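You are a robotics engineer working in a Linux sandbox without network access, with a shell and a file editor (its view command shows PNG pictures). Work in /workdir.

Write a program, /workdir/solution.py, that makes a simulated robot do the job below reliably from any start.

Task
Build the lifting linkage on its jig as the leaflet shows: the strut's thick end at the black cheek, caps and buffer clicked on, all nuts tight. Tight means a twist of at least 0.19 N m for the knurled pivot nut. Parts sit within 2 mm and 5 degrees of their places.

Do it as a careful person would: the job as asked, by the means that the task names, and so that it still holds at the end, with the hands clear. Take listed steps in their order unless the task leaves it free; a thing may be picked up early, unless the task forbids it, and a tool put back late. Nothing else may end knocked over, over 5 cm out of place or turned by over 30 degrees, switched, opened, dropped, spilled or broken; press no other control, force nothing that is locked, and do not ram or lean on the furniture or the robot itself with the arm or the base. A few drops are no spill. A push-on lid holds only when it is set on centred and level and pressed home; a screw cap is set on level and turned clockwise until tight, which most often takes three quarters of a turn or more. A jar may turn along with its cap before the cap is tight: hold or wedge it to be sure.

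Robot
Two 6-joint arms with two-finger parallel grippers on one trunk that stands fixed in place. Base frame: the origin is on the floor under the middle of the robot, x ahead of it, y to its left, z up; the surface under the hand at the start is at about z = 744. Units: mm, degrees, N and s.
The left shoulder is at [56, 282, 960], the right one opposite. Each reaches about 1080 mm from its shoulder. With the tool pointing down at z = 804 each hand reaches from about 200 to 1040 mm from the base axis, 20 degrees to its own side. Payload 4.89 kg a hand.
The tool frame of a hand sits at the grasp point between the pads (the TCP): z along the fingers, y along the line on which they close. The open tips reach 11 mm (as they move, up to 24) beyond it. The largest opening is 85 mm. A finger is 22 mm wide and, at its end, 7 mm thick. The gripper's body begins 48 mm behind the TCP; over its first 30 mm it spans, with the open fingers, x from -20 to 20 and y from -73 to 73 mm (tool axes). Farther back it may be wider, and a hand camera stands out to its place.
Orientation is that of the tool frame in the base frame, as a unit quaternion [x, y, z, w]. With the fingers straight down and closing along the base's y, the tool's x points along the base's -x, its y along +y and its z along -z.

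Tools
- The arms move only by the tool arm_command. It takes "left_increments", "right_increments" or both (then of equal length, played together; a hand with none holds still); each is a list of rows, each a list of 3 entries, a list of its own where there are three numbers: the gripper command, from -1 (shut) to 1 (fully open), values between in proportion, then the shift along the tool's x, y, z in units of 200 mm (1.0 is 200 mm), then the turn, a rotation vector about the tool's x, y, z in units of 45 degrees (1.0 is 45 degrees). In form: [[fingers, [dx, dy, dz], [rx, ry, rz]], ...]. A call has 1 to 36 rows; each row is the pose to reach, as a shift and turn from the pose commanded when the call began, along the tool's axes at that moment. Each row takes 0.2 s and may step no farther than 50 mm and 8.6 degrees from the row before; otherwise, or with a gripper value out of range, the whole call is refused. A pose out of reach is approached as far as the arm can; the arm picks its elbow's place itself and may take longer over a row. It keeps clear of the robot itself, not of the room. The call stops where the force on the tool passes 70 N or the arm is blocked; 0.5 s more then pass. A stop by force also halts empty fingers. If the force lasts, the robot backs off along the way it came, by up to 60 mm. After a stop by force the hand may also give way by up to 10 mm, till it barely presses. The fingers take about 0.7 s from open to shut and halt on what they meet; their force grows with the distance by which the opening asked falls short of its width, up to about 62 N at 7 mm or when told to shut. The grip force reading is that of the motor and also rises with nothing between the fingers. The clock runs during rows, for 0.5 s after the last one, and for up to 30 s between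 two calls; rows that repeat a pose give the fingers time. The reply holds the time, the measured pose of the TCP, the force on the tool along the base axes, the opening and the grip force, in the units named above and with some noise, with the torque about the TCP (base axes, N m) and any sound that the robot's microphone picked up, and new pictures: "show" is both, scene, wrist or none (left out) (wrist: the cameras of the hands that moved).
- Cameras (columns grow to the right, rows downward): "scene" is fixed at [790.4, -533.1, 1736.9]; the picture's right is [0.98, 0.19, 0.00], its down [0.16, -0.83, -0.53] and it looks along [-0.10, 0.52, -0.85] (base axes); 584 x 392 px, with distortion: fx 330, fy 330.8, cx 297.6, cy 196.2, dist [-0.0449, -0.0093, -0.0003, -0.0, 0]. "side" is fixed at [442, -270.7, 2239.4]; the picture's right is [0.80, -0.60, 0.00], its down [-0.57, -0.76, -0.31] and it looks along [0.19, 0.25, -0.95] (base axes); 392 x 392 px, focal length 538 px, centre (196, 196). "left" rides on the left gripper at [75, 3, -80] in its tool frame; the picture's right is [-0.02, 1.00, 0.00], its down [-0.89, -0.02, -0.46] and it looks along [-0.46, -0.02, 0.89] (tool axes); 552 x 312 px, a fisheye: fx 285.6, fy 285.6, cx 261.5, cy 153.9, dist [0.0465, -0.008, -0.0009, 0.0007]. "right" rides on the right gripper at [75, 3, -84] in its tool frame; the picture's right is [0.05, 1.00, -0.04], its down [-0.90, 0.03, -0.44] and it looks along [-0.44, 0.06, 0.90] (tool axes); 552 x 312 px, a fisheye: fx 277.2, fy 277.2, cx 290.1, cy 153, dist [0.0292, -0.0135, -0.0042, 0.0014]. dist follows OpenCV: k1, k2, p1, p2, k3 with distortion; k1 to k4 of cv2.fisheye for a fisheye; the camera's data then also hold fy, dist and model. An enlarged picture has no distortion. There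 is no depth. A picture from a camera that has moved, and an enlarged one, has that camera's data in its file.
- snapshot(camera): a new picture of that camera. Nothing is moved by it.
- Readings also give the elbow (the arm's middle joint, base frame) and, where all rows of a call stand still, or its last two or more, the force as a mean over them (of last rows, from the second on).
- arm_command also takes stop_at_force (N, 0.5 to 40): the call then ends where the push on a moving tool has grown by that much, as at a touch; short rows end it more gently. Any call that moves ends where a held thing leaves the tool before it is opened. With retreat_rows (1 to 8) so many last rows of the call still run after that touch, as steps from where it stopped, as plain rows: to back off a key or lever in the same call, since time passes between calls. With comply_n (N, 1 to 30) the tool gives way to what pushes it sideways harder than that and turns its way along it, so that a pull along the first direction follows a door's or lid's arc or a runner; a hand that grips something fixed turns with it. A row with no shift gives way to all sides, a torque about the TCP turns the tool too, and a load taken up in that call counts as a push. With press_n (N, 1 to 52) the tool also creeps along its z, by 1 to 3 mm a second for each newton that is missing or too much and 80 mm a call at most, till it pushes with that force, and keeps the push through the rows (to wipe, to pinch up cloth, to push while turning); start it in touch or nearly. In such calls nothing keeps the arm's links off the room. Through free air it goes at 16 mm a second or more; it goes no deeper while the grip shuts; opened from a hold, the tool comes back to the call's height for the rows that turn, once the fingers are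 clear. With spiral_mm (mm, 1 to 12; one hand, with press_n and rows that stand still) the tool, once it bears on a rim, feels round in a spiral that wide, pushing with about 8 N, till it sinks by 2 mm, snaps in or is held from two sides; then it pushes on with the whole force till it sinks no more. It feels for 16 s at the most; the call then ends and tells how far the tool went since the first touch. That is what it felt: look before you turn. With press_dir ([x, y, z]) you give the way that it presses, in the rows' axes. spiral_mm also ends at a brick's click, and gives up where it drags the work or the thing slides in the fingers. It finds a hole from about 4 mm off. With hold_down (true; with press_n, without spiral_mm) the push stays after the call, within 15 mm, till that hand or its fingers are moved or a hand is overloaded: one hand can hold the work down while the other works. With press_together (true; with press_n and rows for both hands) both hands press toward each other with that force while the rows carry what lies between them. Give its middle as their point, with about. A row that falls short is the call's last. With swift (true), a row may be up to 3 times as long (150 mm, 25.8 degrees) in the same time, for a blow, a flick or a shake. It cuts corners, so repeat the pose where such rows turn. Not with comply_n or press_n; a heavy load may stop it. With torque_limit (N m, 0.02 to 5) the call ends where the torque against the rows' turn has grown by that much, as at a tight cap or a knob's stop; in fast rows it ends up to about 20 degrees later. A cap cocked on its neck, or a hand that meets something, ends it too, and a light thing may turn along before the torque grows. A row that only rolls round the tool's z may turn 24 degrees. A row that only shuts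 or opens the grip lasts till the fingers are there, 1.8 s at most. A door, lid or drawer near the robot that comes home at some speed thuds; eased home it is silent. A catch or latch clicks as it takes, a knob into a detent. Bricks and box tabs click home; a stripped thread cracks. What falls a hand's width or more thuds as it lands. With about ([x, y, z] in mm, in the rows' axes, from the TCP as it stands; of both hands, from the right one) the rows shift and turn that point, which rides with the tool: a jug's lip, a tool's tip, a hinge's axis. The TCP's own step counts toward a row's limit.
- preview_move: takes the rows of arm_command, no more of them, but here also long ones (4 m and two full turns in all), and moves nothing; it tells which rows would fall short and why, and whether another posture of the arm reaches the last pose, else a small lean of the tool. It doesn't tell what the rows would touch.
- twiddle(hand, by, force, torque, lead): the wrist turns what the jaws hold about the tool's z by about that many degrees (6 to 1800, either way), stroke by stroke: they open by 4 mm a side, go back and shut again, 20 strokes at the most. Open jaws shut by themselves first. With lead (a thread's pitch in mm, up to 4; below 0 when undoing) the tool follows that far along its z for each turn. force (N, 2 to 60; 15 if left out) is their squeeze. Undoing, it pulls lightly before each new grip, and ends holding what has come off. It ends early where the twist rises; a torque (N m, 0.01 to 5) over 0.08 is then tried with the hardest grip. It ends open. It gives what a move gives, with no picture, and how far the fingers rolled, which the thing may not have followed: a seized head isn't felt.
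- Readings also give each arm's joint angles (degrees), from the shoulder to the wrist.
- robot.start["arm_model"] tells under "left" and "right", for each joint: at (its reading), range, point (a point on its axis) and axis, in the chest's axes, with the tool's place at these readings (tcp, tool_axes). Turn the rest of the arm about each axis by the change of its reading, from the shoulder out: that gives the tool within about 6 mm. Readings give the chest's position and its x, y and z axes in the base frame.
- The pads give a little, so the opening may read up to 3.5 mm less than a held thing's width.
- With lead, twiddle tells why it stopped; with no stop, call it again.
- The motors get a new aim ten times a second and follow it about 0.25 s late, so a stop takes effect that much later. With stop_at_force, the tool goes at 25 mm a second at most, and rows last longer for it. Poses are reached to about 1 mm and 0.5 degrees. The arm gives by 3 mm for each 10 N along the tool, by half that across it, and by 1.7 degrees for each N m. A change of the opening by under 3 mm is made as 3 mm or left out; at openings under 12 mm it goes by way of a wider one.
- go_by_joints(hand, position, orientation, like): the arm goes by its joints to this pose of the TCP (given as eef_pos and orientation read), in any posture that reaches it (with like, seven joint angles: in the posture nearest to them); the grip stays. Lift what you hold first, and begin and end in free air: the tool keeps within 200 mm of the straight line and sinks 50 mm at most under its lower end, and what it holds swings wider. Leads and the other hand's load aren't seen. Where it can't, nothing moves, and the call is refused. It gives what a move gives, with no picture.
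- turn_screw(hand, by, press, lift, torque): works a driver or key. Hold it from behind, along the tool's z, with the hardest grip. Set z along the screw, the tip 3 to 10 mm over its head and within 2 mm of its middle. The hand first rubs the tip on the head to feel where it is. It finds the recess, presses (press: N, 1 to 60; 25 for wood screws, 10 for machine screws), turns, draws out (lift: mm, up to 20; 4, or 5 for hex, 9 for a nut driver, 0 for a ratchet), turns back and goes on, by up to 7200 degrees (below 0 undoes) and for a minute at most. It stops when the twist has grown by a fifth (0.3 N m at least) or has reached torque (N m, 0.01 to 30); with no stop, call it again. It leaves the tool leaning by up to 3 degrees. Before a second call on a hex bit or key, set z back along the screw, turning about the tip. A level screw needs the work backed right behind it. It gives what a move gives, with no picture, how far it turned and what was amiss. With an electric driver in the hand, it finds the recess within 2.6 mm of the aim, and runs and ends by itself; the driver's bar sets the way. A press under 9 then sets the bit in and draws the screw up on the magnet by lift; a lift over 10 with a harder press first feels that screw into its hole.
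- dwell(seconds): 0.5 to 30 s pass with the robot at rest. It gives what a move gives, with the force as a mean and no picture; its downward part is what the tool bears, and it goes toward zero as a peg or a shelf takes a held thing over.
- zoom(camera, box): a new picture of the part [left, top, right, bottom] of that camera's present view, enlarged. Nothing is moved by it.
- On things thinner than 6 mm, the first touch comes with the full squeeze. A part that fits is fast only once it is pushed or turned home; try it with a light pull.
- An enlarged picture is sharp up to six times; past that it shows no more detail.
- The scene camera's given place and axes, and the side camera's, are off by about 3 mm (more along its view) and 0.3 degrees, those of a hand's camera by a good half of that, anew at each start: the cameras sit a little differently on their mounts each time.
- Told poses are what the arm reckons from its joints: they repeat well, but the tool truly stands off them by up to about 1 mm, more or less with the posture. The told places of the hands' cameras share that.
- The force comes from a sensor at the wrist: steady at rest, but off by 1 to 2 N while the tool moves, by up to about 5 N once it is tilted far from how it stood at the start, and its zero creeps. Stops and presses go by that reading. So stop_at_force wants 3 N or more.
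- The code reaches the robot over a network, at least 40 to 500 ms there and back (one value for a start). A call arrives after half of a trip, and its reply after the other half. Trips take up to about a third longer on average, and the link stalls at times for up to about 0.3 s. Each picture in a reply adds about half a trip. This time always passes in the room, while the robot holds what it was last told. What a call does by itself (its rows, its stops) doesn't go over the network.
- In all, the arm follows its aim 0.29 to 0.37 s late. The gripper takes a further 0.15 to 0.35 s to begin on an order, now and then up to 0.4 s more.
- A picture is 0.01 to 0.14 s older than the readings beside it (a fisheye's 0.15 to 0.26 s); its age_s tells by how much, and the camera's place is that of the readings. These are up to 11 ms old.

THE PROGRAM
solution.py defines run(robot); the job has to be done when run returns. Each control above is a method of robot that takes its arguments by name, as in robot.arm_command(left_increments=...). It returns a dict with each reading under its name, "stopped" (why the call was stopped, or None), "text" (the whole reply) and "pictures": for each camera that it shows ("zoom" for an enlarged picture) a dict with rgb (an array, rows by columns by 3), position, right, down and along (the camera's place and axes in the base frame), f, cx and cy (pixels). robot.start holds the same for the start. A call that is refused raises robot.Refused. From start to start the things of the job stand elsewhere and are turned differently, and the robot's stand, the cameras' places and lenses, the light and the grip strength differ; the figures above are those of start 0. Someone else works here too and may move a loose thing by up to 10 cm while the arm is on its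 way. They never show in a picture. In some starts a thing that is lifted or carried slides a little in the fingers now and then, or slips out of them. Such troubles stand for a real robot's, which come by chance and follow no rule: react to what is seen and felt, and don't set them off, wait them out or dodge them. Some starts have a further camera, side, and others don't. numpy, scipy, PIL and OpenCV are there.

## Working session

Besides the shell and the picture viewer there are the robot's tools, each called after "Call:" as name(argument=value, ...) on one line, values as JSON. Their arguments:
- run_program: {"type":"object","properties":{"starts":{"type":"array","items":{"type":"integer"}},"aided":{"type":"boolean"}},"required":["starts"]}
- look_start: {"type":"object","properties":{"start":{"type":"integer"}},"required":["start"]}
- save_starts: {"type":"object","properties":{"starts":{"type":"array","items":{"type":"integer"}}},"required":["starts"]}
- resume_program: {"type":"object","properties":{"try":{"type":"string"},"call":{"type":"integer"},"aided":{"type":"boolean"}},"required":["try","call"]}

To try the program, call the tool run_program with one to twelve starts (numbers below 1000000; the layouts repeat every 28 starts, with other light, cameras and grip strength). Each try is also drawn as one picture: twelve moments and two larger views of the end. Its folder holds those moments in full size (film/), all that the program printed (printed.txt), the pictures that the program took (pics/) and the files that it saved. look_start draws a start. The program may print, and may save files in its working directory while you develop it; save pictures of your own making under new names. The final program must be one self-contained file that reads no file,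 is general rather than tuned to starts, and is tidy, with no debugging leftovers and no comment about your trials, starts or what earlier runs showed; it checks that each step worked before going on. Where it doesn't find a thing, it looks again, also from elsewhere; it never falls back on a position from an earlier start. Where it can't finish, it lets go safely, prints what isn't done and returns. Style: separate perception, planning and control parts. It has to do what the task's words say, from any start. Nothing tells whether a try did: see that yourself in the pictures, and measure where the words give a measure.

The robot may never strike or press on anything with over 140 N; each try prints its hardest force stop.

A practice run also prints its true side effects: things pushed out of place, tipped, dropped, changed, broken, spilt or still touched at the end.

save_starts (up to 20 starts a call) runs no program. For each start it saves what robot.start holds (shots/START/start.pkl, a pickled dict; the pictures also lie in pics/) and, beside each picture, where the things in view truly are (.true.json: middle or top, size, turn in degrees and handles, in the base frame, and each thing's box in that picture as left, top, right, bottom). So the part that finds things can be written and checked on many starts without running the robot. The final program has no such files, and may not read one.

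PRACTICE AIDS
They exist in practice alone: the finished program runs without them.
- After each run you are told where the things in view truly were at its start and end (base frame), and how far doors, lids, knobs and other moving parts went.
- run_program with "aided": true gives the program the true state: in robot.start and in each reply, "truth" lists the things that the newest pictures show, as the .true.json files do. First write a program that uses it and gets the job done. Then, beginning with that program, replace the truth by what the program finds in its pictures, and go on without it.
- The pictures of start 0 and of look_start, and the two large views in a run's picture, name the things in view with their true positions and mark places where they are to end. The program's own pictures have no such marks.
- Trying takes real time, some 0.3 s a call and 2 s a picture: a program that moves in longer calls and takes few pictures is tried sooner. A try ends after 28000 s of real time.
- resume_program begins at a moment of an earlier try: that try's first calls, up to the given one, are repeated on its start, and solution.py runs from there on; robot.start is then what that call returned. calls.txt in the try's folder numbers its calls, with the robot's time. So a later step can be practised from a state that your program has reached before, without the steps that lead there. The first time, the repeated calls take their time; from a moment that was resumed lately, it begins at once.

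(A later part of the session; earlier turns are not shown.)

```bash
cd /workdir && sed -n 860,1320p solution.py
```

```text
            count = np.zeros(self.size[::-1], np.float32)
            for view in self.views:
                image, valid = self._flattened(view, view.rgb, height)
                x, y, width, depth = cv2.boundingRect(np.uint8(valid > 0.5))
                part = np.s_[y:y + depth + 1, x:x + width + 1]
                total[part] += thin_edges(*gradients(image[part]), view.faint) * valid[part][..., None]
                count += valid
            self._edge_maps[height] = np.float16(total / np.maximum(count, 1)[..., None])
        return np.float32(self._edge_maps[height])

    def matches(self, edges, height, headings, cell, number):
        """The best places (x, y, heading) for a flat outline at this height, searched cell by cell."""
        found = widened(self.edge_map(height), max(1.2, 0.8 * cell))[::cell, ::cell]
        rows, columns = found.shape[:2]
        edges = edges[np.linspace(0, len(edges) - 1, min(len(edges), 110)).astype(int)]
        rim = int(norm(edges[:, :2], axis=1).max() / cell) + 2
        layers = [np.pad(found[..., k], rim) for k in range(2)]
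        best, best_heading = np.zeros((2, rows, columns), np.float32)
        for angle in headings:
            turned = edges_at(turn(z=angle), edges)
            score = np.zeros_like(best)
            for (x, y), (a, b) in zip(np.int32(np.rint(turned[:, :2] / cell)) + rim,
                                      -doubled(turned[:, 3:5])):
                first, second = (layer[y:y + rows, x:x + columns] for layer in layers)
                score += cv2.addWeighted(first, a, second, b, 0)
            best_heading[score > best] = angle
            best = np.maximum(best, score)
        peaks = np.argwhere((best == ndimage.maximum_filter(best, 7)) & (best > 0.15 * len(edges)))
        peaks = sorted(map(tuple, peaks), key=lambda peak: -best[peak])[:number]
        return [(*(self.corner + cell * np.array(peak[::-1])), best_heading[peak]) for peak in peaks]

    def find_jig(self, heights):
        edges = np.vstack([JIG_MARKS, JIG_RIM])
        fits = []
        for height in heights:
            for x, y, angle in self.matches(edges, height, np.arange(0, 180, 2.0), 5, 2):
                for way_round in (0, 180):
                    guess = shift(x, y, height) @ turn(z=angle + way_round)
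                    fits.append(Matcher(self.views, edges, guess, Solids())
                                .refine(guess, (9, 9, 15, 0, 0, 3), (5, 4, 3, 3, 2, 2, 2)))
        best = max(fits, key=lambda fit: fit.support, default=None)
        return best.pose if best and best.support > 0.3 else None

    def fit(self, kind, guess, tilt=1.5):
        freedom = (4, 4, 2, 0, 0, 0) if kind.is_round else (4, 4, 3, tilt, tilt, 3)
        matcher = Matcher(self.views, kind.landmarks(guess), guess, kind.solids.at(guess))
        return matcher.refine(guess, freedom, (3, 2, 1.5, 1.2, 1.2))

    def find(self, kind, heights, tilt=1.5):
        """Fits of this kind of part lying about level with its frame at these heights, the best first."""
        edges = kind.landmarks(np.eye(4))
        flat = edges[(abs(edges[:, 2] - kind.face) < 3.5) & (abs(edges[:, 5]) < 0.5)]
        flat[:, :3] += flat[:, 6:] * np.cross(flat[:, 3:6], UP)
        cell = 1 if kind.is_round else 3
        headings = [0] if kind.is_round else np.arange(0, 360 if kind is STRUT else 180, 200 / kind.radius)
        fits = []
        for height in heights:
            for x, y, angle in self.matches(flat, height + kind.face, headings, cell, 12 + 8 * kind.count):
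                for way_round in (0, 180) if len(kind.symmetries) == 1 else (0,):
                    guess = shift(x, y, height) @ turn(z=angle + way_round)
                    if colours_agree(self.views, kind, guess):
                        fits.append(self.fit(kind, guess, tilt))
        return best_first(fits)

    def find_by_hue(self, kind, heights):
        """Poses at which the views agree on a patch of this kind's colour, the clearest first."""
        masks = [view.tinted(kind.colours[0][0]) for view in self.views]
        best, best_height = np.zeros((2, *self.size[::-1]), np.float32)
        for height in heights:
            total, count = 0.0, 0.5
            for view, mask in zip(self.views, masks):
                patches, valid = self._flattened(view, mask, height + kind.middle[2])
                total, count = total + patches * valid, count + valid
            score = cv2.GaussianBlur((total / count) ** 3, (0, 0), 0.7 * kind.radius)
            best_height[score > best] = height
            best = np.maximum(best, score)
        peaks = np.argwhere((best == ndimage.maximum_filter(best, 15)) & (best > 0.03))
        fits = [Fit(shift(*self.corner + (x, y), best_height[y, x]), best[y, x]) for y, x in peaks]
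        return best_first(fits)

    def bare_bench(self, height, things):
        """A map of where the bench is bare. Its colour is the commonest one around the things."""
        total, count = 0.0, 1e-6
        for view in self.views:
            image, valid = self._flattened(view, view.rgb, height)
            weight = inland(valid > 0.9).clip(0, 60)[..., None]
            total, count = total + image / np.float32(view.camera.white) * weight, count + weight
        shades = np.log(np.float32(cv2.medianBlur(np.uint8(np.clip(200 * total / count, 1, 255)), 7)))
        shades -= np.median(shades[self.covered_by(things, 40)], axis=0)
        light = shades.mean(2)
        alike = (norm(shades - light[..., None], axis=2) < 0.1) & (abs(light) < 0.4)
        patches = cv2.connectedComponents(np.uint8(opened(alike, 2)))[1]
        return ~opened(patches != np.bincount(patches[patches > 0]).argmax(), 3)

    def covered_by(self, points, margin):
        """A map of the convex patch that holds these points, with a margin."""
        patch = np.zeros(self.size[::-1], np.uint8)
        hull = cv2.convexHull(np.int32(points[:, :2] - self.corner))
        cv2.fillConvexPoly(patch, hull, 1)
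        return cv2.polylines(patch, [hull], True, 1, 2 * margin + 1) > 0


def inland(mask):
    """How far each cell lies within the mask."""
    return cv2.distanceTransform(np.uint8(mask), cv2.DIST_L2, 3)


def opened(mask, radius):
    """The mask without what is too narrow for a disc of this radius."""
    disc = cv2.getStructuringElement(cv2.MORPH_ELLIPSE, (2 * radius + 1,) * 2)
    return cv2.morphologyEx(np.uint8(mask), cv2.MORPH_OPEN, disc) > 0


@dataclass(eq=False)
class Part:
    kind: Kind
    pose: np.ndarray
    seat: Seat = None               # where it has been built in
    has_clicked: bool = False

    @property
    def solids(self):
        return self.kind.solids.at(self.pose)

    @property
    def points(self):
        return carry(self.pose, self.kind.skin)

    @property
    def middle(self):
        return carry(self.pose, self.kind.middle)

    @property
    def is_toppled(self):
        return self.kind.is_round and tilt_of(self.pose) > 40

    def is_over(self, pose):
        """Whether it would come into this pose by sinking straight down."""
        here = carry(self.pose, self.kind.footing)
        return not self.is_toppled and any(
            abs(here - carry(pose @ symmetry, self.kind.footing))[:, :2].max() < 2.5
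            for symmetry in self.kind.symmetries)


class Scene:
    """What is known of the bench, the jig and the parts."""

    def __init__(self, jig, survey):
        self.jig = jig
        self.bench = jig[2, 3] - JIG_HEIGHT
        self.parts = []
        self.felt = Solids()            # where the fingers have met something unknown
        self.searched = {}              # for each kind, the places where it was looked for in vain
        self._take_in(survey)
        self.map_bench(survey)

    @property
    def points(self):
        """Points on the jig and on all parts."""
        return np.vstack([carry(self.jig, JIG_RIM[:, :3])] + [part.points for part in self.parts])

    def map_bench(self, survey):
        """Maps the bare bench, and how high the things that are not parts may stand."""
        bare = survey.bare_bench(self.bench, self.points)
        top = survey.covered_by(np.argwhere(bare)[::50, ::-1] + survey.corner, 0)
        others = opened(top & ~bare, 3) & ~survey.covered_by(carry(self.jig, JIG_RIM[:, :3]), 8)
        bulky = others.copy()
        for part in self.parts:
            under = survey.covered_by(part.points, 12)
            bulky &= ~under
            if not part.kind.rests[0]:
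                bare |= under & others
                others &= ~under
        depth = inland(opened(bulky, 25))
        self.corner = survey.corner
        self.room = inland(bare)
        self.leeway = inland(top & (depth == 0)) - inland(~top) - depth     # from its edge and tall things
        self.relief = np.float32(np.where(depth > 0, np.minimum(80 + 2.5 * depth, 300),
                                          5 * opened(others, 5)))

    def _take_in(self, survey):
        """Adds the parts that the survey shows lying the right way up."""
        for kind in KINDS:
            for fit in survey.find(kind, self.bench + np.array(kind.rests)):
                part = Part(kind, fit.pose)
                if fit.support > kind.least_support and self.missing(kind) and self.is_new(part):
                    self._add(part)

    def _add(self, part):
        """Adds a part, no lower than the bench lets it lie."""
        part.pose = raised(part.pose, max(self.bench - part.points[:, 2].min(), 0))
        self.parts.append(part)

    def is_new(self, part):
        """Whether this part would lie where nothing else is known to be."""
        inside = carry(part.pose, part.kind.footing - 2.5 * UP)
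        return np.mean(self.solids().distance(inside) < 1) < 0.3 and all(
            norm((other.middle - part.middle) * (1, 1, 0.4)) > 12
            for other in self.loose() if abs(other.kind.radius - part.kind.radius) < 40)

    def is_on_bench(self, part):
        """Whether this part would lie on the bench and outside tall things; a lost cheek is mapped as one."""
        leeway, radius = sample(self.leeway, part.points[:, :2] - self.corner, -100), part.kind.radius
        return leeway.min() > -min(radius + 10, 40) and (radius < 100 or np.median(leeway) > 15)

    def misfit(self, part):
        """By how many mm this part would float in the air or be sunk into something."""
        gap = self.solids().distance(part.points).min()
        fixed = JIG_SOLIDS.at(self.jig) + union(other.solids for other in self.parts if other.seat)
        over_bench = part.points[:, 2].min() - self.bench
        stand = 22 if sample(self.relief, part.points[:, :2] - self.corner).any() else 0
        return max(-fixed.distance(part.points).min(), -over_bench, min(gap, over_bench - stand), 0)

    def confirm(self, part, views):
        """Takes in a supposed part, as these close views show it to lie; tells whether they bear it out."""
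        kind = part.kind
        fit = identify(views, kind, part.pose, self.solids().near(part.middle, kind.radius + 64))
        upside_down = kind in (NUT, BAR) and fit.pose[2, 2] < 0
        part.pose = fit.pose @ shift(*2 * kind.middle) @ turn(x=180) if upside_down else fit.pose
        is_there = (fit.support > kind.least_close_support + 0.05 and fit.seen > 60
                    and (kind.is_round or colours_agree(views, kind, part.pose))
                    and self.is_new(part) and self.is_on_bench(part) and self.misfit(part) < 3.5)
        if is_there:
            self._add(part)
        return is_there

    def gone_from(self, survey, place):
        """The loose parts near this place that the survey does not show where they were."""
        fits = {part: survey.fit(part.kind, part.pose)
                for part in self.loose() if norm(part.middle - place) < 200}
        return [part for part, fit in fits.items() if fit.seen and fit.support < 0.8 * part.kind.least_support
                or abs(carry(fit.pose, part.kind.skin) - part.points)[:, :2].max() > 3]

    def strays(self, survey):
        """The places of small things where the bench should be bare, from the survey's middle outward."""
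        covered = ~survey.bare_bench(self.bench, self.points)
        cells = np.dstack(np.indices(covered.shape)[::-1])
        covered &= sample(self.free_room(), cells + survey.corner - self.corner) > 3
        stats, middles = cv2.connectedComponentsWithStats(np.uint8(opened(covered, 4)))[2:]
        middles = middles[stats[:, cv2.CC_STAT_AREA] < 1500]
        return survey.corner + middles[norm(2 * middles - survey.size, axis=1).argsort()]

    def _sightings(self, survey, kind):
        """Fits of a lost part of this kind, rated by how well they agree with the survey and the scene."""
        heights = self.bench + np.arange(0, 56, 5 if kind.is_round else 10)
        if kind in (CAP, BUFFER, BUSH):
            return survey.find_by_hue(kind, heights)
        found = [(Part(shape, fit.pose), fit.support)
                 for shape in ((BAR, BAR_ON_ITS_SIDE) if kind is BAR else (kind,))
                 for fit in survey.find(shape, heights, 8) if self.is_new(Part(shape, fit.pose))]
        if kind is NUT:     # which shows no ring when it stands on its edge
            found += [(Part(NUT, shift(*place, self.bench + 3)), 0.6) for place in self.strays(survey)[:1]]
        return [Fit(part.pose, support - self.misfit(part) / 60) for part, support in found]

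    def suspects(self, survey, kind):
        """Supposed parts of this kind, the likeliest first; each one that is given up makes its place less likely."""
        known = [part for part in self.parts if part.kind is kind or {kind, part.kind} == {BUFFER, BUSH}]
        ratings = {Part(kind, fit.pose): fit.support for fit in self._sightings(survey, kind)}
        tried = self.searched.setdefault(kind.name, [])

        def promise(part):
            return ratings[part] * 0.85 ** sum(norm(part.middle - place) < 10 + kind.radius / 2 for place in tried)

        while ratings:
            part = max(ratings, key=promise)
            del ratings[part]
            if all(norm((other.middle - part.middle)[:2]) > 14 for other in known) and self.is_on_bench(part):
                yield replace(part)
                known.append(part)
                tried.append(part.middle)

    def missing(self, kind):
        return kind.count - sum(part.kind is kind for part in self.parts)

    def is_filled(self, seat):
        return any(part.seat is seat for part in self.parts)

    def loose(self, kind=None):
        return [part for part in self.parts if part.seat is None and kind in (None, part.kind)]

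    def loose_on_jig(self, kind):
        return [part for part in self.loose(kind) if (abs(carry(inv(self.jig), part.middle)[:2]) < JIG_HALF).all()]

    def in_the_way_of(self, seat):
        """The loose parts that lie where this seat's part has to go."""
        space = seat.kind.solids.at(self.jig @ seat.pose)
        return [part for part in self.loose() if space.distance(part.points).min() < 6]

    def crowding(self, parts):
        """The two loose parts that lie closest to these, if they lie within a finger's width."""
        space = union(part.solids for part in parts)
        gaps = {part: space.distance(part.points).min() for part in self.loose() if part not in parts}
        return [part for part in sorted(gaps, key=gaps.get)[:2] if gaps[part] < 22]

    def lying_high(self):
        """The loose parts that do not lie flat on the bench, so that something may be hidden under them."""
        return [part for part in self.loose()
                if part.points[:, 2].max() > self.bench + np.ptp(part.kind.skin[:, 2]) + 4]

    def solids(self, without=None):
        return JIG_SOLIDS.at(self.jig) + union(part.solids for part in self.parts if part is not without)

    def heights(self, without):
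        """A map of how high over the bench things stand."""
        heights = np.zeros_like(self.relief)
        prisms = [carry(pose, lattice(*zip(-half, half))) for pose, half, _ in self.solids(without).prisms]
        for corners in sorted(prisms, key=lambda corners: corners[:, 2].max()):
            hull = cv2.convexHull(np.int32(corners[:, :2] - self.corner))
            cv2.fillConvexPoly(heights, hull, corners[:, 2].max() - self.bench)
        return np.maximum(heights, self.relief)

    def free_room(self, without=None):
        """A map of how far the bench is bare around each place."""
        return np.minimum(self.room, inland(self.heights(without) == 0))

    def over_ground(self, points):
        """How far each point is above the bench or what else stands on it."""
        return points[:, 2] - self.bench - sample(self.relief, points[:, :2] - self.corner)

    def floor_under(self, points):
        """The height of the flat, bare surface that lies under all these points, if there is one."""
        if sample(self.room, points[:, :2] - self.corner).min() > 18:
            return self.bench
        on_jig = (abs(carry(inv(self.jig), points)[:, :2]) < (85, 68)).all()
        return self.jig[2, 3] if on_jig else None

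    def assembly_edges(self, without=None):
        """The edges of the jig and of what is built on it, in the jig's frame."""
        return np.vstack([JIG_MARKS] + [edges_at(part.seat.pose, part.kind.edges)
                                        for part in self.parts if part.seat and part is not without])


# ======================================================================================
# Planning
# ======================================================================================

def tool_pose(place, yaw=0.0, pitch=0.0):
    """Fingers down and the camera toward the robot; then turned upright, and about the closing axis."""
    return shift(*place) @ turn(z=yaw) @ POINTING_DOWN @ turn(y=pitch)


def lean_and_yaw(tool):
    """A tool's orientation as its lean from pointing down (x, y) and its turn about the upright."""
    lean = swing(-UP, tool[:3, 2])
    return np.r_[lean[:2], heading(turn(*-lean) @ tool @ POINTING_DOWN)]


def backed_off(tool, distance):
    """The tool moved as nearly upward as it can be while a part stays between its pads."""
    way = UP - tool[2, 1] * tool[:3, 1]
    return moved(tool, distance * way / norm(way))


def hovering(tool):
    """The pose from which the hand has its first close look at what it is to take."""
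    return raised(backed_off(tool, 22), 43)


def slides(lengths):
    """Level shifts of these lengths, all round."""
    return [carry(turn(z=angle), (length, 0, 0)) for length in lengths for angle in range(0, 360, 20)]


def between(start, end, share):
    """The tool pose at this share of a straight way that never winds the wrist round its back."""
    first, last = (np.r_[place_of(pose), lean_and_yaw(pose)] for pose in (start, end))
    x, y, z, *lean, yaw = first + share * (last - first)
    return moved(tool_pose((x, y, z), yaw), turned=(*lean, 0))


def path_through(poses, stride):
    """Tool poses along straight lines, at most so many mm and 8 degrees apart."""
    path = []
    for start, end in zip(poses, poses[1:]):
        *lean, yaw = lean_and_yaw(end) - lean_and_yaw(start)
        count = max(norm(place_of(end) - place_of(start)) / stride, (norm(lean) + abs(yaw)) / 8, 1)
        path += [between(start, end, share) for share in np.linspace(0, 1, int(np.ceil(count)) + 1)[1:]]
    return path


class Reach:
    """What one arm can reach with its elbow up and its wrist unwound."""

    def __init__(self, start, side):
        model = start["arm_model"][side]
        chest = shift(*start["chest position"])
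        chest[:3, :3] = np.transpose(start["chest axes"])
        self.base, shoulder, _, elbow, forearm_end, wrist, flange = carry(chest, model["point"])
        across = chest[:3, :3] @ model["axis"][1]
        down = chest[:3, :3] @ model["axis"][6]
        self.length = sum(norm(np.cross(link, across))
                          for link in (elbow - shoulder, forearm_end - elbow))
        self.offset = (wrist - self.base) @ across
        self.neck = norm(np.cross(flange - wrist, down))
        self.hand = abs((carry(chest, model["tcp"]) - wrist) @ down)

    def viewpoints(self, mount, point, distance, yaw, most_pitch=0):
        """Tool poses within reach whose camera looks at this point from so far, the most upright first."""
        tools = [tool_pose((0, 0, 0), yaw, pitch) for pitch in range(most_pitch, -40, -3)]
        tools = [moved(tool, point - carry(tool @ mount, (0, 0, distance))) for tool in tools]
        return [tool for tool in tools if self.spare(tool) > 15]

    def drawn_in(self, tool):
        """This pose, brought as much nearer to the shoulder as it takes to reach it."""
        inward = (self.base - place_of(tool)) * (1, 1, 0)
        nearer = (moved(tool, distance * inward / norm(inward)) for distance in range(0, 150, 2))
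        return next((pose for pose in nearer if self.spare(pose) > 1), tool)

    def spare(self, tool):
        """How much farther the arm could stretch at this pose; below zero if it is not to be had."""
        centre = place_of(tool) - self.hand * tool[:3, 2] - self.base
        distance = norm(centre[:2])
        if distance < 300:
            return -1.0
        bearing = np.arctan2(centre[1], centre[0]) - np.arcsin(self.offset / distance)
        forward = np.array([np.cos(bearing), np.sin(bearing), 0])
        neck = np.cross(tool[:3, 2], np.cross(UP, forward))
        yaw = lean_and_yaw(tool)[2]
        if abs(yaw) > 135 or abs(yaw - np.degrees(bearing)) > 155 or norm(neck) < 0.5:
            return -1.0
        wrist = centre - self.neck * neck / norm(neck)
        return self.length - np.hypot(wrist @ forward, wrist[2])


@dataclass
class Leg:
    """One carry: a hand takes a part by a grasp and brings it to its seat or to a stop on the way."""
    part: Part
    side: str
    grasp: Grasp
    taken_as: np.ndarray            # the symmetry under which the part is taken
    goal: np.ndarray                # the pose to which the part, taken so, is brought
    is_last: bool
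    cost: float


class Planner:
    """Chooses hands, grasps, stops and ways that are within reach and clear of other things."""

    STOP_COST = 12.0
    SEAT_WEIGHT = 1.5               # an awkward hold does more harm at the seat than elsewhere

    def __init__(self, scene, reaches):
        self.scene, self.reaches = scene, reaches

    def _hold_cost(self, side, tool, grasp, others, most_lean):
        lean = np.degrees(np.arccos(np.clip(-tool[2, 2], -1, 1)))
        if lean > most_lean or tool[0, 0] > 0.7:
            return np.inf
        spare = self.reaches[side].spare(hovering(tool))
        if spare < 5:
            return np.inf
        points = carry(tool, grasp.points)
        gaps = others.distance(np.vstack([points, points + 5 * UP, points + 14 * UP]))
        if gaps.min() < 0.4 or self.scene.over_ground(points).min() < -1:
            return np.inf
        beside = gaps[len(points):]
        return (lean / 8 + (lean / 14) ** 2 + 1.5 * (1 + tool[0, 0]) ** 2 + 40 / spare + grasp.cost / 2
                + 12 * np.exp(-beside.min() / 1.5) + 0.05 * np.exp(-beside / 6).sum())

    def _costs(self, part, pose, most_lean=52.0):
```

```bash
cd /workdir && sed -n 1320,1790p solution.py
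```

```text
    def _costs(self, part, pose, most_lean=52.0):
        """For each hand, grasp and symmetry, the cost of holding the part at this pose."""
        kind = part.kind
        others = (self.scene.solids(without=part) + self.scene.felt).near(place_of(pose), 130)
        return np.array([[self._hold_cost(side, pose @ symmetry @ grasp.tool, grasp, others, most_lean)
                          for symmetry in kind.symmetries]
                         for side, grasp in product(self.reaches, kind.grasps)])

    def _stops(self, part, toward, on_jig):
        """Poses in which the part can be set down: some between the arms, some on its way to a point."""
        scene, kind = self.scene, part.kind
        others, stops = scene.solids(without=part), []
        headings = [0] if kind.is_round else [heading(part.pose), heading(scene.jig), heading(scene.jig) + 90]
        places = carry(scene.jig, lattice(np.r_[-600:601:20], np.r_[-320:161:20], [0]))
        shared = np.array([min(toward[0], 700), 0, toward[2]])
        lying = [raised(turn(x=roll), -carry(turn(x=roll), kind.skin)[:, 2].min()) for roll in kind.rolls]
        for aim, angle in product((shared, (place_of(part.pose) + toward) / 2), headings):
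            chosen = []
            for x, y, _ in places[norm((places - aim) * (1, 1.5, 0), axis=1).argsort()]:
                if len(chosen) * len(headings) >= 5:
                    break
                spot = shift(x, y) @ turn(z=angle)
                floor = scene.floor_under(carry(spot, kind.footing))
                taken = any(norm(place_of(other)[:2] - (x, y)) < 50 for other in chosen)
                if taken or floor is None or floor > scene.bench and not on_jig:
                    continue
                points = carry(raised(spot, floor - kind.skin[:, 2].min()), kind.skin)
                points[:, 2] = points[:, 2].clip(floor + 9)
                if others.distance(points).min() > 8 and scene.over_ground(points).min() > 0:
                    chosen.append(raised(spot, floor))
            stops += chosen
        return [stop @ pose for stop, pose in product(stops, lying)]

    def next_leg(self, part, goal):
        """The first carry of the cheapest way to the goal; without a goal, to the bare bench."""
        kind = part.kind
        if part.is_toppled:
            return self._righting_leg(part)
        here = self._costs(part, part.pose)
        ends, there, onward = [], [], []
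        if goal is not None:
            ends = [goal, *(self.scene.jig @ bridge for bridge in STRUT_BRIDGES if kind is STRUT)]
            there = [self._costs(part, end, 25.0 if kind is NUT else 52.0) for end in ends]
            there[0] *= self.SEAT_WEIGHT
            onward = [0.0] + [self.STOP_COST] * (len(ends) - 1)
        if not there or (here.min(1) + there[0].min(1)).min() > here.min() + there[0].min() + self.STOP_COST:
            stops = self._stops(part, place_of(part.pose if goal is None else goal), goal is not None)
            ends += stops
            there += [self._costs(part, stop) for stop in stops]
            onward += [0.0 if goal is None else np.inf] * len(stops)
        if not ends:
            return None
        holding, onward = np.min(there, axis=2), np.array(onward)
        for _ in range(3):
            to_go = (holding + onward[:, None]).min(0)
            onward = np.minimum(onward, (holding + to_go).min(1) + self.STOP_COST)
        totals = here.min(1) + holding + onward[:, None]
        end, hold = np.unravel_index(totals.argmin(), totals.shape)
        if np.isinf(totals[end, hold]):
            return None
        side, grasp = list(product(self.reaches, kind.grasps))[hold]
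        return Leg(part, side, grasp, kind.symmetries[here[hold].argmin()],
                   ends[end] @ kind.symmetries[there[end][hold].argmin()],
                   goal is not None and end == 0, totals[end, hold])

    def best_leg(self, parts, goal=None):
        """The next carry of the one among these parts that is easiest to bring to the goal."""
        legs = filter(None, (self.next_leg(part, goal) for part in parts))
        return min(legs, key=lambda leg: leg.cost + norm(place_of(leg.goal) - leg.part.middle) / 120,
                   default=None)

    def _toppled_grasps(self, part):
        """Grasps of a round part that lies on its side or its head: across it, or by its two ends."""
        kind, width, axis = part.kind, part.kind.grasps[0].width, part.pose[:3, 2]
        waist = lattice([0], [0], np.arange(0, 26, 0.5))
        waist = waist[abs(kind.solids.distance(waist + (width / 2, 0, 0))) < 0.2]
        yaws = np.degrees(np.arctan2(axis[1], axis[0])) + np.arange(0, 360, 20 if axis[2] < -0.99 else 180)
        foot, fingers = shift(*part.middle[:2], part.points[:, 2].min()), finger_points(width + 2)
        slack = 7 + (2 * kind.radius - width if axis[2] < -0.5 else 0)
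        for yaw, pitch, aside, height in product(yaws, range(-36, 55, 9), range(-9, 10, 3), (1.5, 5, 11)):
            tool = (inv(part.pose) @ foot @ turn(z=yaw)
                    @ tool_pose((aside, 0, height + 11 * abs(np.sin(np.radians(pitch)))), 0, pitch)
                    @ shift(z=-tip_reach(width)))
            x, _, z = carry(inv(tool), waist).T
            covered = np.sum((abs(x) < 10.5) & (z < tip_reach(width) - 0.5)) / 2
            if covered >= 3 and kind.solids.distance(carry(tool, fingers)).min() > 0.9:
                yield Grasp(tool, width, 60 / covered, slack)
        length, (x, y, _) = kind.edges[:, 2].max(), part.pose[2, :3]
        for depth in (4, -width / 6):
            yield from grasps((0, 0, length / 2), length, -99, (-90, 90), (0, 20), depth, 20 - depth,
                              turn(z=np.degrees(np.arctan2(y, x))) @ turn(y=90))

    def _open_spots(self, part):
        """Three places on the bench with much room around them, not too far from this part."""
        scene, spots = self.scene, []
        places = lattice(np.r_[480:821:20], np.r_[-640:641:20], [scene.bench])
        merit = (sample(scene.free_room(part), places[:, :2] - scene.corner).clip(0, 90)
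                 - norm(places - part.middle, axis=1) / 12)
        for _ in range(3):
            spots.append(places[merit.argmax()])
            merit[norm(places - spots[-1], axis=1) < 50] = -np.inf
        return spots

    def _righting_leg(self, part):
        """A carry that turns a part from its head on to its side, or from its side on to its foot."""
        scene, best = self.scene, None
        wanted, leeway = (0, 8) if tilt_of(part.pose) < 135 else (90, 3)
        others, plain = scene.solids(without=part) + scene.felt, part.kind.grasps[0]
        spots, holds = self._open_spots(part), list(self._toppled_grasps(part))

        def cost_of(side, tool, grasp):
            return self._hold_cost(side, tool, grasp, others.near(place_of(tool), 130), 55)

        for side in self.reaches:
            ends = []
            for pitch in (-38, -30, -20, 0, 20, 30, 38, 46, 54):
                tools = [tool_pose(spot, yaw, pitch) for spot in spots for yaw in range(-90, 91, 30)]
                tools = [raised(tool, scene.bench + 1 - carry(tool, plain.points)[:, 2].min())
                         for tool in tools]
                ends.append(min(((cost_of(side, tool, plain), tool) for tool in tools), key=itemgetter(0)))
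            for grasp in holds:
                taking = cost_of(side, part.pose @ grasp.tool, grasp)
                for setting, tool in ends if np.isfinite(taking) else ():
                    goal = tool @ inv(grasp.tool)
                    fall = carry(goal, part.kind.skin)[:, 2].min() - scene.bench
                    cost = (taking + setting + self.STOP_COST + max(fall, 0) ** 2 / 4
                            + ((tilt_of(goal) - wanted) / leeway) ** 2)
                    if cost < (best.cost if best else np.inf):
                        best = Leg(part, side, grasp, np.eye(4), raised(goal, max(-fall, 0)), False, cost)
        return best

    def push(self, part, point, opening):
        """The hand and the tool pose that bear on just this point of a part, be it with the fingertips' edge."""
        others = self.scene.solids(without=part).near(point, 130)
        tools = [tool_pose(point, yaw, pitch) @ shift(10 * np.sign(pitch), 0, -tip_reach(opening))
                 for yaw in range(0, 360, 15) for pitch in (0, -8, 8, -16, 16)]
        touch = Grasp(np.eye(4), opening, 0.0)
        cost, side, tool = min(((self._hold_cost(side, raised(tool, 1), touch, others, 90), side, tool)
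                                for side, tool in product(self.reaches, tools)), key=itemgetter(0))
        return (side, tool) if np.isfinite(cost) else None

    def stroke(self, side, part, pose, grasp):
        """The angles between which a hand can turn a nut that it holds at this pose."""
        others = self.scene.solids(without=part).near(place_of(pose), 130)

        def farthest(way):
            for angle in range(5, 180, 5):
                tool = pose @ turn(z=way * angle) @ grasp.tool
                if tool[0, 0] > 0.35 or np.isinf(self._hold_cost(side, tool, grasp, others, 90)):
                    break
            return way * (angle - 5)

        first, last = farthest(1), farthest(-1)
        excess = max(first - last - 176, 0) / 2
        return first - excess, last + excess

    def way_out(self, part, tool, grasp):
        """The level shift after which the held part can rise without catching on another thing."""
        others = self.scene.solids(without=part).near(place_of(part.pose), part.kind.radius + 60)
        points = np.vstack([part.points, carry(tool, finger_points(grasp.width))]) + 1.5 * UP
        allowed = others.distance(points).clip(None, 2.5) - 0.7

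        def overlap(slide):
            steps = [slide / 2] + [slide + height * UP for height in range(0, 41, 4)]
            return max((allowed - others.distance(points + step)).max() for step in steps)

        stay = np.zeros(3)
        if overlap(stay) <= 0:
            return stay
        return min([stay, *slides((6, 12, 20, 30, 45))],
                   key=lambda slide: max(overlap(slide), 0) + norm(slide) / 40)

    def drag(self, part):
        """A hand, its pose on top of a part that no grasp gets at, and a shift that draws it into the open."""
        scene = self.scene
        touch = self.push(part, np.r_[part.middle[:2], part.points[:, 2].max()], 0)
        if touch is None:
            return None
        side, tool = touch
        others = scene.solids(without=part).near(part.middle, part.kind.radius + 100)
        points = np.vstack([part.points, carry(tool, finger_points(0))]) + 3 * UP
        allowed = others.distance(points).clip(None, 2.5) - 0.7

        def is_open(slide):
            return (all((others.distance(points + share * slide) > allowed).all() for share in np.r_[0.1:1:10j])
                    and sample(scene.leeway, (part.points + slide)[:, :2] - scene.corner).min() > 15
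                    and self.reaches[side].spare(hovering(moved(tool, slide))) > 5)

        def closeness(slide):
            return np.exp(-others.distance(points + slide) / 15).mean() + norm(slide) / 2000

        slide = min(filter(is_open, slides((15, 25, 40, 60))), key=closeness, default=None)
        return None if slide is None else (side, tool, slide)

    def route(self, side, start, end):
        """Corners of a way for an empty hand, above all parts and round taller things."""
        points = finger_points(50)[::3]
        hang = max(pose[2, 3] - carry(pose, points)[:, 2].min() for pose in (start, end))
        level = self.scene.jig[2, 3] + 70 + hang
        above = [raised(pose, max(0.0, level - pose[2, 3])) for pose in (start, end)]

        def fault(corners):
            path = path_through(corners, 30)
            return (sum(self.scene.over_ground(carry(pose, points)).min() < 10 for pose in path)
                    + sum(self.reaches[side].spare(pose) < 0 for pose in path))

        options = [above]
        for back in (40, 80, 140, 200) if fault(above) else ():
            options.append([above[0], *(moved(pose, (-back, 0, 0)) for pose in above), above[1]])
        return [*min(options, key=fault), end]

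    def _bends(self, side, start, end, toll):
        """The tool poses at the bends of the cheapest way over this map of costs."""
        ends = np.array([place_of(start), place_of(end)])
        spans = [np.arange(low - 120, high + 121, 35) for low, high in np.sort(ends[:, :2], axis=0).T]
        middle = raised(between(start, end, 0.5), 40)
        places = [place for place in lattice(*spans, [middle[2, 3]])
                  if self.reaches[side].spare(moved(middle, place - place_of(middle))) > 25]
        nodes = np.vstack([ends, *places])[:, :2] - self.scene.corner
        nodes = nodes[(np.arange(len(nodes)) < 2) | (sample(self.scene.room, nodes) > 10)]
        ways = nodes - nodes[:, None]
        costs = sum(sample(toll, nodes[:, None] + share * ways) for share in np.arange(0.5, 32) / 32)
        before = dijkstra(costs * norm(ways, axis=2) + 100, indices=1, return_predecessors=True)[1]
        chain = [0]
        while before[chain[-1]] >= 0:
            chain.append(before[chain[-1]])
        gone = np.cumsum(norm(np.diff(nodes[chain], axis=0), axis=1))
        bends = [between(start, end, length / gone[-1]) for length in gone[:-1]]
        for bend, node in zip(bends, chain[1:]):
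            bend[:2, 3] = nodes[node] + self.scene.corner
        return bends

    def carrying_route(self, side, start, end, part, hold):
        """A way to above the end that keeps the held part low, and off other things as far as it can."""
        scene, kind = self.scene, part.kind
        heights = scene.heights(part)
        toll = (1 + 3 * np.exp(-scene.free_room(part) / 20) + 40 * np.exp(-scene.leeway.clip(0) / 35)
                + cv2.GaussianBlur(heights, (0, 0), 8 + kind.radius / 8) / 6)
        bends = self._bends(side, start, end, toll) if kind.radius < 100 else []
        path = [start, start, *path_through([start, *bends, end], 22)]
        clear = np.maximum(cv2.dilate(heights, np.ones((21, 21))) + kind.sag + kind.radius / 12, 31)
        points = np.vstack([finger_points(50)[::2], carry(hold, kind.skin)])
        levels = []
        for pose in path:
            x, y, z = carry(pose, points).T
            levels.append(pose[2, 3] + (sample(clear, np.c_[x, y] - scene.corner) + scene.bench - z).max())
        levels[-1] = max(levels[-1], end[2, 3])
        levels = ndimage.grey_dilation(levels, structure=[-36, -18, 0, 0, 0, -18, -36])
        return [raised(pose, level - pose[2, 3]) for pose, level in zip(path, levels)]


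# ======================================================================================
# Control
# ======================================================================================

class Trouble(Exception):
    """A step did not go as planned."""


class Hand:
    """One arm with its gripper and its camera."""

    def __init__(self, robot, side):
        self.robot, self.side = robot, side
        self.sign = 1 if side == "left" else -1
        self.reach = Reach(robot.start, side)
        self.reply = robot.snapshot(camera=side) | robot.start
        self.camera = HandCamera(self.reply["pictures"][side], self.pose)
        self.asked_opening = FULL_OPENING
        self.heard_snap = False         # of a part that clicked on, and has not popped off since

    def _reading(self, name):
        return self.reply[f"{self.side}_{name}"]

    @property
    def pose(self):
        pose = shift(*self._reading("eef_pos"))
        pose[:3, :3] = Rotation.from_quat(self._reading("orientation")).as_matrix()
        return pose

    @property
    def opening(self):
        return float(self._reading("opening"))

    @property
    def squeeze(self):
        return float(self._reading("gripper_force"))

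    def twist_about(self, point):
        """The torque on the tool, in N m, about the upright through this point."""
        lever = (place_of(self.pose) - point) / 1000
        return (self._reading("wrist_torque") + np.cross(lever, self._reading("contact_force")))[2]

    def play(self, poses, origin=None, **options):
        """Plays these poses as rows from the present pose; returns why the call stopped, if it did."""
        fingers = float(np.clip(2 * self.asked_opening / FULL_OPENING - 1, -1, 1))
        steps = [inv(self.pose if origin is None else origin) @ pose for pose in poses]
        rows = [[fingers, (place_of(s) / 200).round(7).tolist(), (turn_of(s) / 45).round(7).tolist()]
                for s in steps]
        try:
            self.reply = self.robot.arm_command(**{f"{self.side}_increments": rows}, **options)
        except self.robot.Refused as refusal:
            raise Trouble(f"the {self.side} arm refused to move ({refusal})") from refusal
        sounds = self.reply["text"].partition("heard:")[2].partition("\n")[0]
        self.heard_snap = (self.heard_snap or "snap" in sounds) and "pop" not in sounds
        return self.reply["stopped"]

    def move(self, *goals, stride=42.0, rest=0, **options):
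        """Goes through the goals by straight lines, so many mm a row, and rests for some rows."""
        path = [self.reach.drawn_in(pose) for pose in path_through((self.pose, *goals), stride)]
        path += path[-1:] * rest
        for rows in np.array_split(path, -(-len(path) // 36)):
            stopped = self.play(rows, **options)
            if stopped:
                return stopped
            if not options and norm(place_of(self.pose) - place_of(rows[-1])) > 6:
                return "fell short"
        return None

    def go(self, *goals, stride=42.0):
        """A move through free air."""
        stopped = self.move(*goals, stride=stride, rest=2)
        if stopped == "fell short" and norm(place_of(self.pose) - place_of(goals[-1])) < 30:
            stopped = self.move(goals[-1], rest=2)
        if stopped:
            raise Trouble(f"the {self.side} arm was stopped ({stopped.partition(';')[0]})")

    def settle(self, goal):
        """Goes to a pose nearby, as exactly as the arm can."""
        for _ in range(3):
            self.go(goal, stride=15)
            if norm((place_of(self.pose) - place_of(goal))[:2]) < 0.35:
                break

    def feel(self, goal, force):
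        """Goes slowly toward the goal; tells whether it met something."""
        return bool(self.move(goal, stride=4, stop_at_force=force))

    def press(self, force, rows=4, **options):
        """Bears straight down with this force."""
        self.play([self.pose] * rows, press_n=force, press_dir=(-self.pose[2, :3]).tolist(), **options)

    def push_home(self, force, height, till_snap=False):
        """Presses till the tool is down at this height or sinks no more, and eases off again."""
        for _ in range(4):
            before = self.pose[2, 3]
            self.press(force, 6 + int(min(max(before - height, 0), 20) / 2))
            if self.pose[2, 3] < height + 0.5 or self.pose[2, 3] > before - 0.3:
                break
        for _ in range(10 if force == FIRM else 0):
            is_home = self.heard_snap if till_snap else self.pose[2, 3] < height + 0.8
            if is_home or norm(self._reading("contact_force")) > FIRM + 7:
                break
            self.straighten_push()
        self.press(2)

    def straighten_push(self):
        """Gives way to the side force that comes with a push, and bears down a little harder."""
        aside = np.multiply(self._reading("contact_force"), (0.2, 0.2, 0))
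        self.play([moved(self.pose, aside - 2 * UP)] * 3)

    def set_fingers(self, opening):
        self.asked_opening = opening
        self.play([self.pose] * 2)

    def look(self, points):
        """An enlarged picture of these points of the base frame."""
        area = self.camera.box_around(carry(inv(self.pose), points))
        picture = self.robot.zoom(camera=self.side, box=area)["pictures"]["zoom"]
        return View(picture, self.camera, self.opening)

    def look_ahead(self):
        """A picture of all that lies before the camera."""
        rays = [(-62, 0, 100), (62, 0, 100), (0, -70, 100), (0, 70, 100)]
        return self.look(carry(self.pose @ self.camera.mount, rays))

    def look_over(self, points):
        """Pictures of those of the points that are in view; a long thing is taken in halves."""
        local = carry(inv(self.pose @ self.camera.mount), points)
        points = points[(abs(local[:, :2]) < local[:, 2:] * (0.7, 0.62)).all(1)]
        if len(points) < 4:
            return []
        along = carry(inv(self.pose), points)[:, 0]
        if np.ptp(along) < 190:
            return [self.look(points)]
        return [self.look(points[abs(along - end) < 110]) for end in (along.min(), along.max())]


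SNUG, TIGHT, AMPLY_TIGHT = 0.1, 0.21, 0.3                   # twists of a nut, in N m
TIGHTENING_STEPS = 16 * (1.5,) + 8 * (3,) + 8 * (9,)        # the longer ones serve pads that slip


class Fitter:
    """One hand at work: it looks at parts, takes them, carries them and puts them in place."""

    def __init__(self, hand, scene, planner, jig):
        self.hand, self.scene, self.planner = hand, scene, planner
        self.jig = jig                  # where this arm's own readings put the jig
        self.part = self.grasp = None
        self.hold = None                # the pose of the held part in the tool frame

    def can_go(self, tool):
        """Whether the open hand reaches this pose and touches nothing there."""
        points = carry(tool, finger_points(FULL_OPENING))
        return min(self.hand.reach.spare(tool), self.scene.over_ground(points).min(),
                   self.scene.solids().distance(points).min()) > 10

    def travel(self, tool):
        self.hand.go(*self.planner.route(self.hand.side, self.hand.pose, tool))

    def bring_over(self, pose, headroom=0.0):
        """Carries the held part to this pose, or as low over it as is clear."""
        hand = self.hand
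        route = self.planner.carrying_route(hand.side, hand.pose, self.holding_at(pose), self.part, self.hold)
        hand.go(*(raised(tool, headroom) for tool in route), stride=30)

    def viewpoint(self, tool):
        """A pose above this one from which both ends of a long part are in view."""
        tool = raised(tool, 135) @ shift(90)
        while not self.can_go(tool) and tool[0, 3] > 450:
            tool = moved(tool, (-10, 0, 0))
        return tool

    def look_around(self, place):
        """Wide views of the bench around this place."""
        hand, views = self.hand, []
        hand.asked_opening = FULL_OPENING
        for aside in ((-90, -70, 0), (-90, 70, 0), (20, 0, 0)):
            tool = tool_pose(np.add((max(place[0], 520), place[1], self.scene.bench + 300), aside), pitch=12)
            while not self.can_go(tool) and tool[0, 3] > 450:
                tool = moved(tool, (-10, 5 * hand.sign, 0)) @ turn(y=-1)
            self.travel(tool)
            views.append(hand.look_ahead())
        return views

    def inspect(self, part):
        """Views of a supposed part from several sides."""
        hand, views, size = self.hand, [], part.kind.radius + 14
        hand.asked_opening = FULL_OPENING
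        for yaws in ((-80, -55, -30), (0,), (80, 55, 30)):
            tools = [tool for yaw in yaws
                     for tool in hand.reach.viewpoints(hand.camera.mount, part.middle, 175 + 1.1 * size, yaw)
                     if self.can_go(tool)]
            if tools:
                self.travel(tools[0])
                views.append(hand.look(part.middle + lattice((-size, size), (-size, size), [0])))
        return views

    def locate(self, part, views, reach):
        """Corrects a part's pose from a new look at it, together with the earlier views."""
        kind, newest = part.kind, self.hand.look_over(part.points)
        axes = turn(z=heading(part.pose))[:3, :3]
        others = self.scene.solids(without=part).near(place_of(part.pose), 200)
        if kind is STRUT and not views:
            shaft = Matcher(newest, STRUT_SHAFT, part.pose, others + part.solids).search(
                level_shifts(reach), (3, 3, 0.5, 0, 0.3, 2), axes).pose
            part.pose, reach = rolled_as_seen(newest, shaft, others), 2
        freedom = ((3, 3, 0.7, 0, 0, 0) if kind.is_round else (3, 3, 2, 10, 1, 2) if kind is STRUT
                   else (3, 3, 1.5, 0.5, 0.5, 2))
        views += newest
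        screens = others + part.solids
        pose = Matcher(views, kind.edges_in(part.pose), part.pose, screens).search(
            level_shifts(reach), freedom, axes).pose
        check = Matcher(newest, kind.landmarks(pose), pose, screens).refine(pose, (1, 1, 1, 0, 0, 0))
        lenience = 0.8 if kind is BAR and tilt_of(pose) > 35 else 1.0   # for its chamfers, seen from the side
        if check.support < lenience * kind.least_close_support:
            raise Trouble(f"the {kind.name} is not where it was seen")
        part.pose = pose

    def pick(self, leg):
        """Shuts the fingers on a part; returns False if a closer look calls for another grasp."""
```

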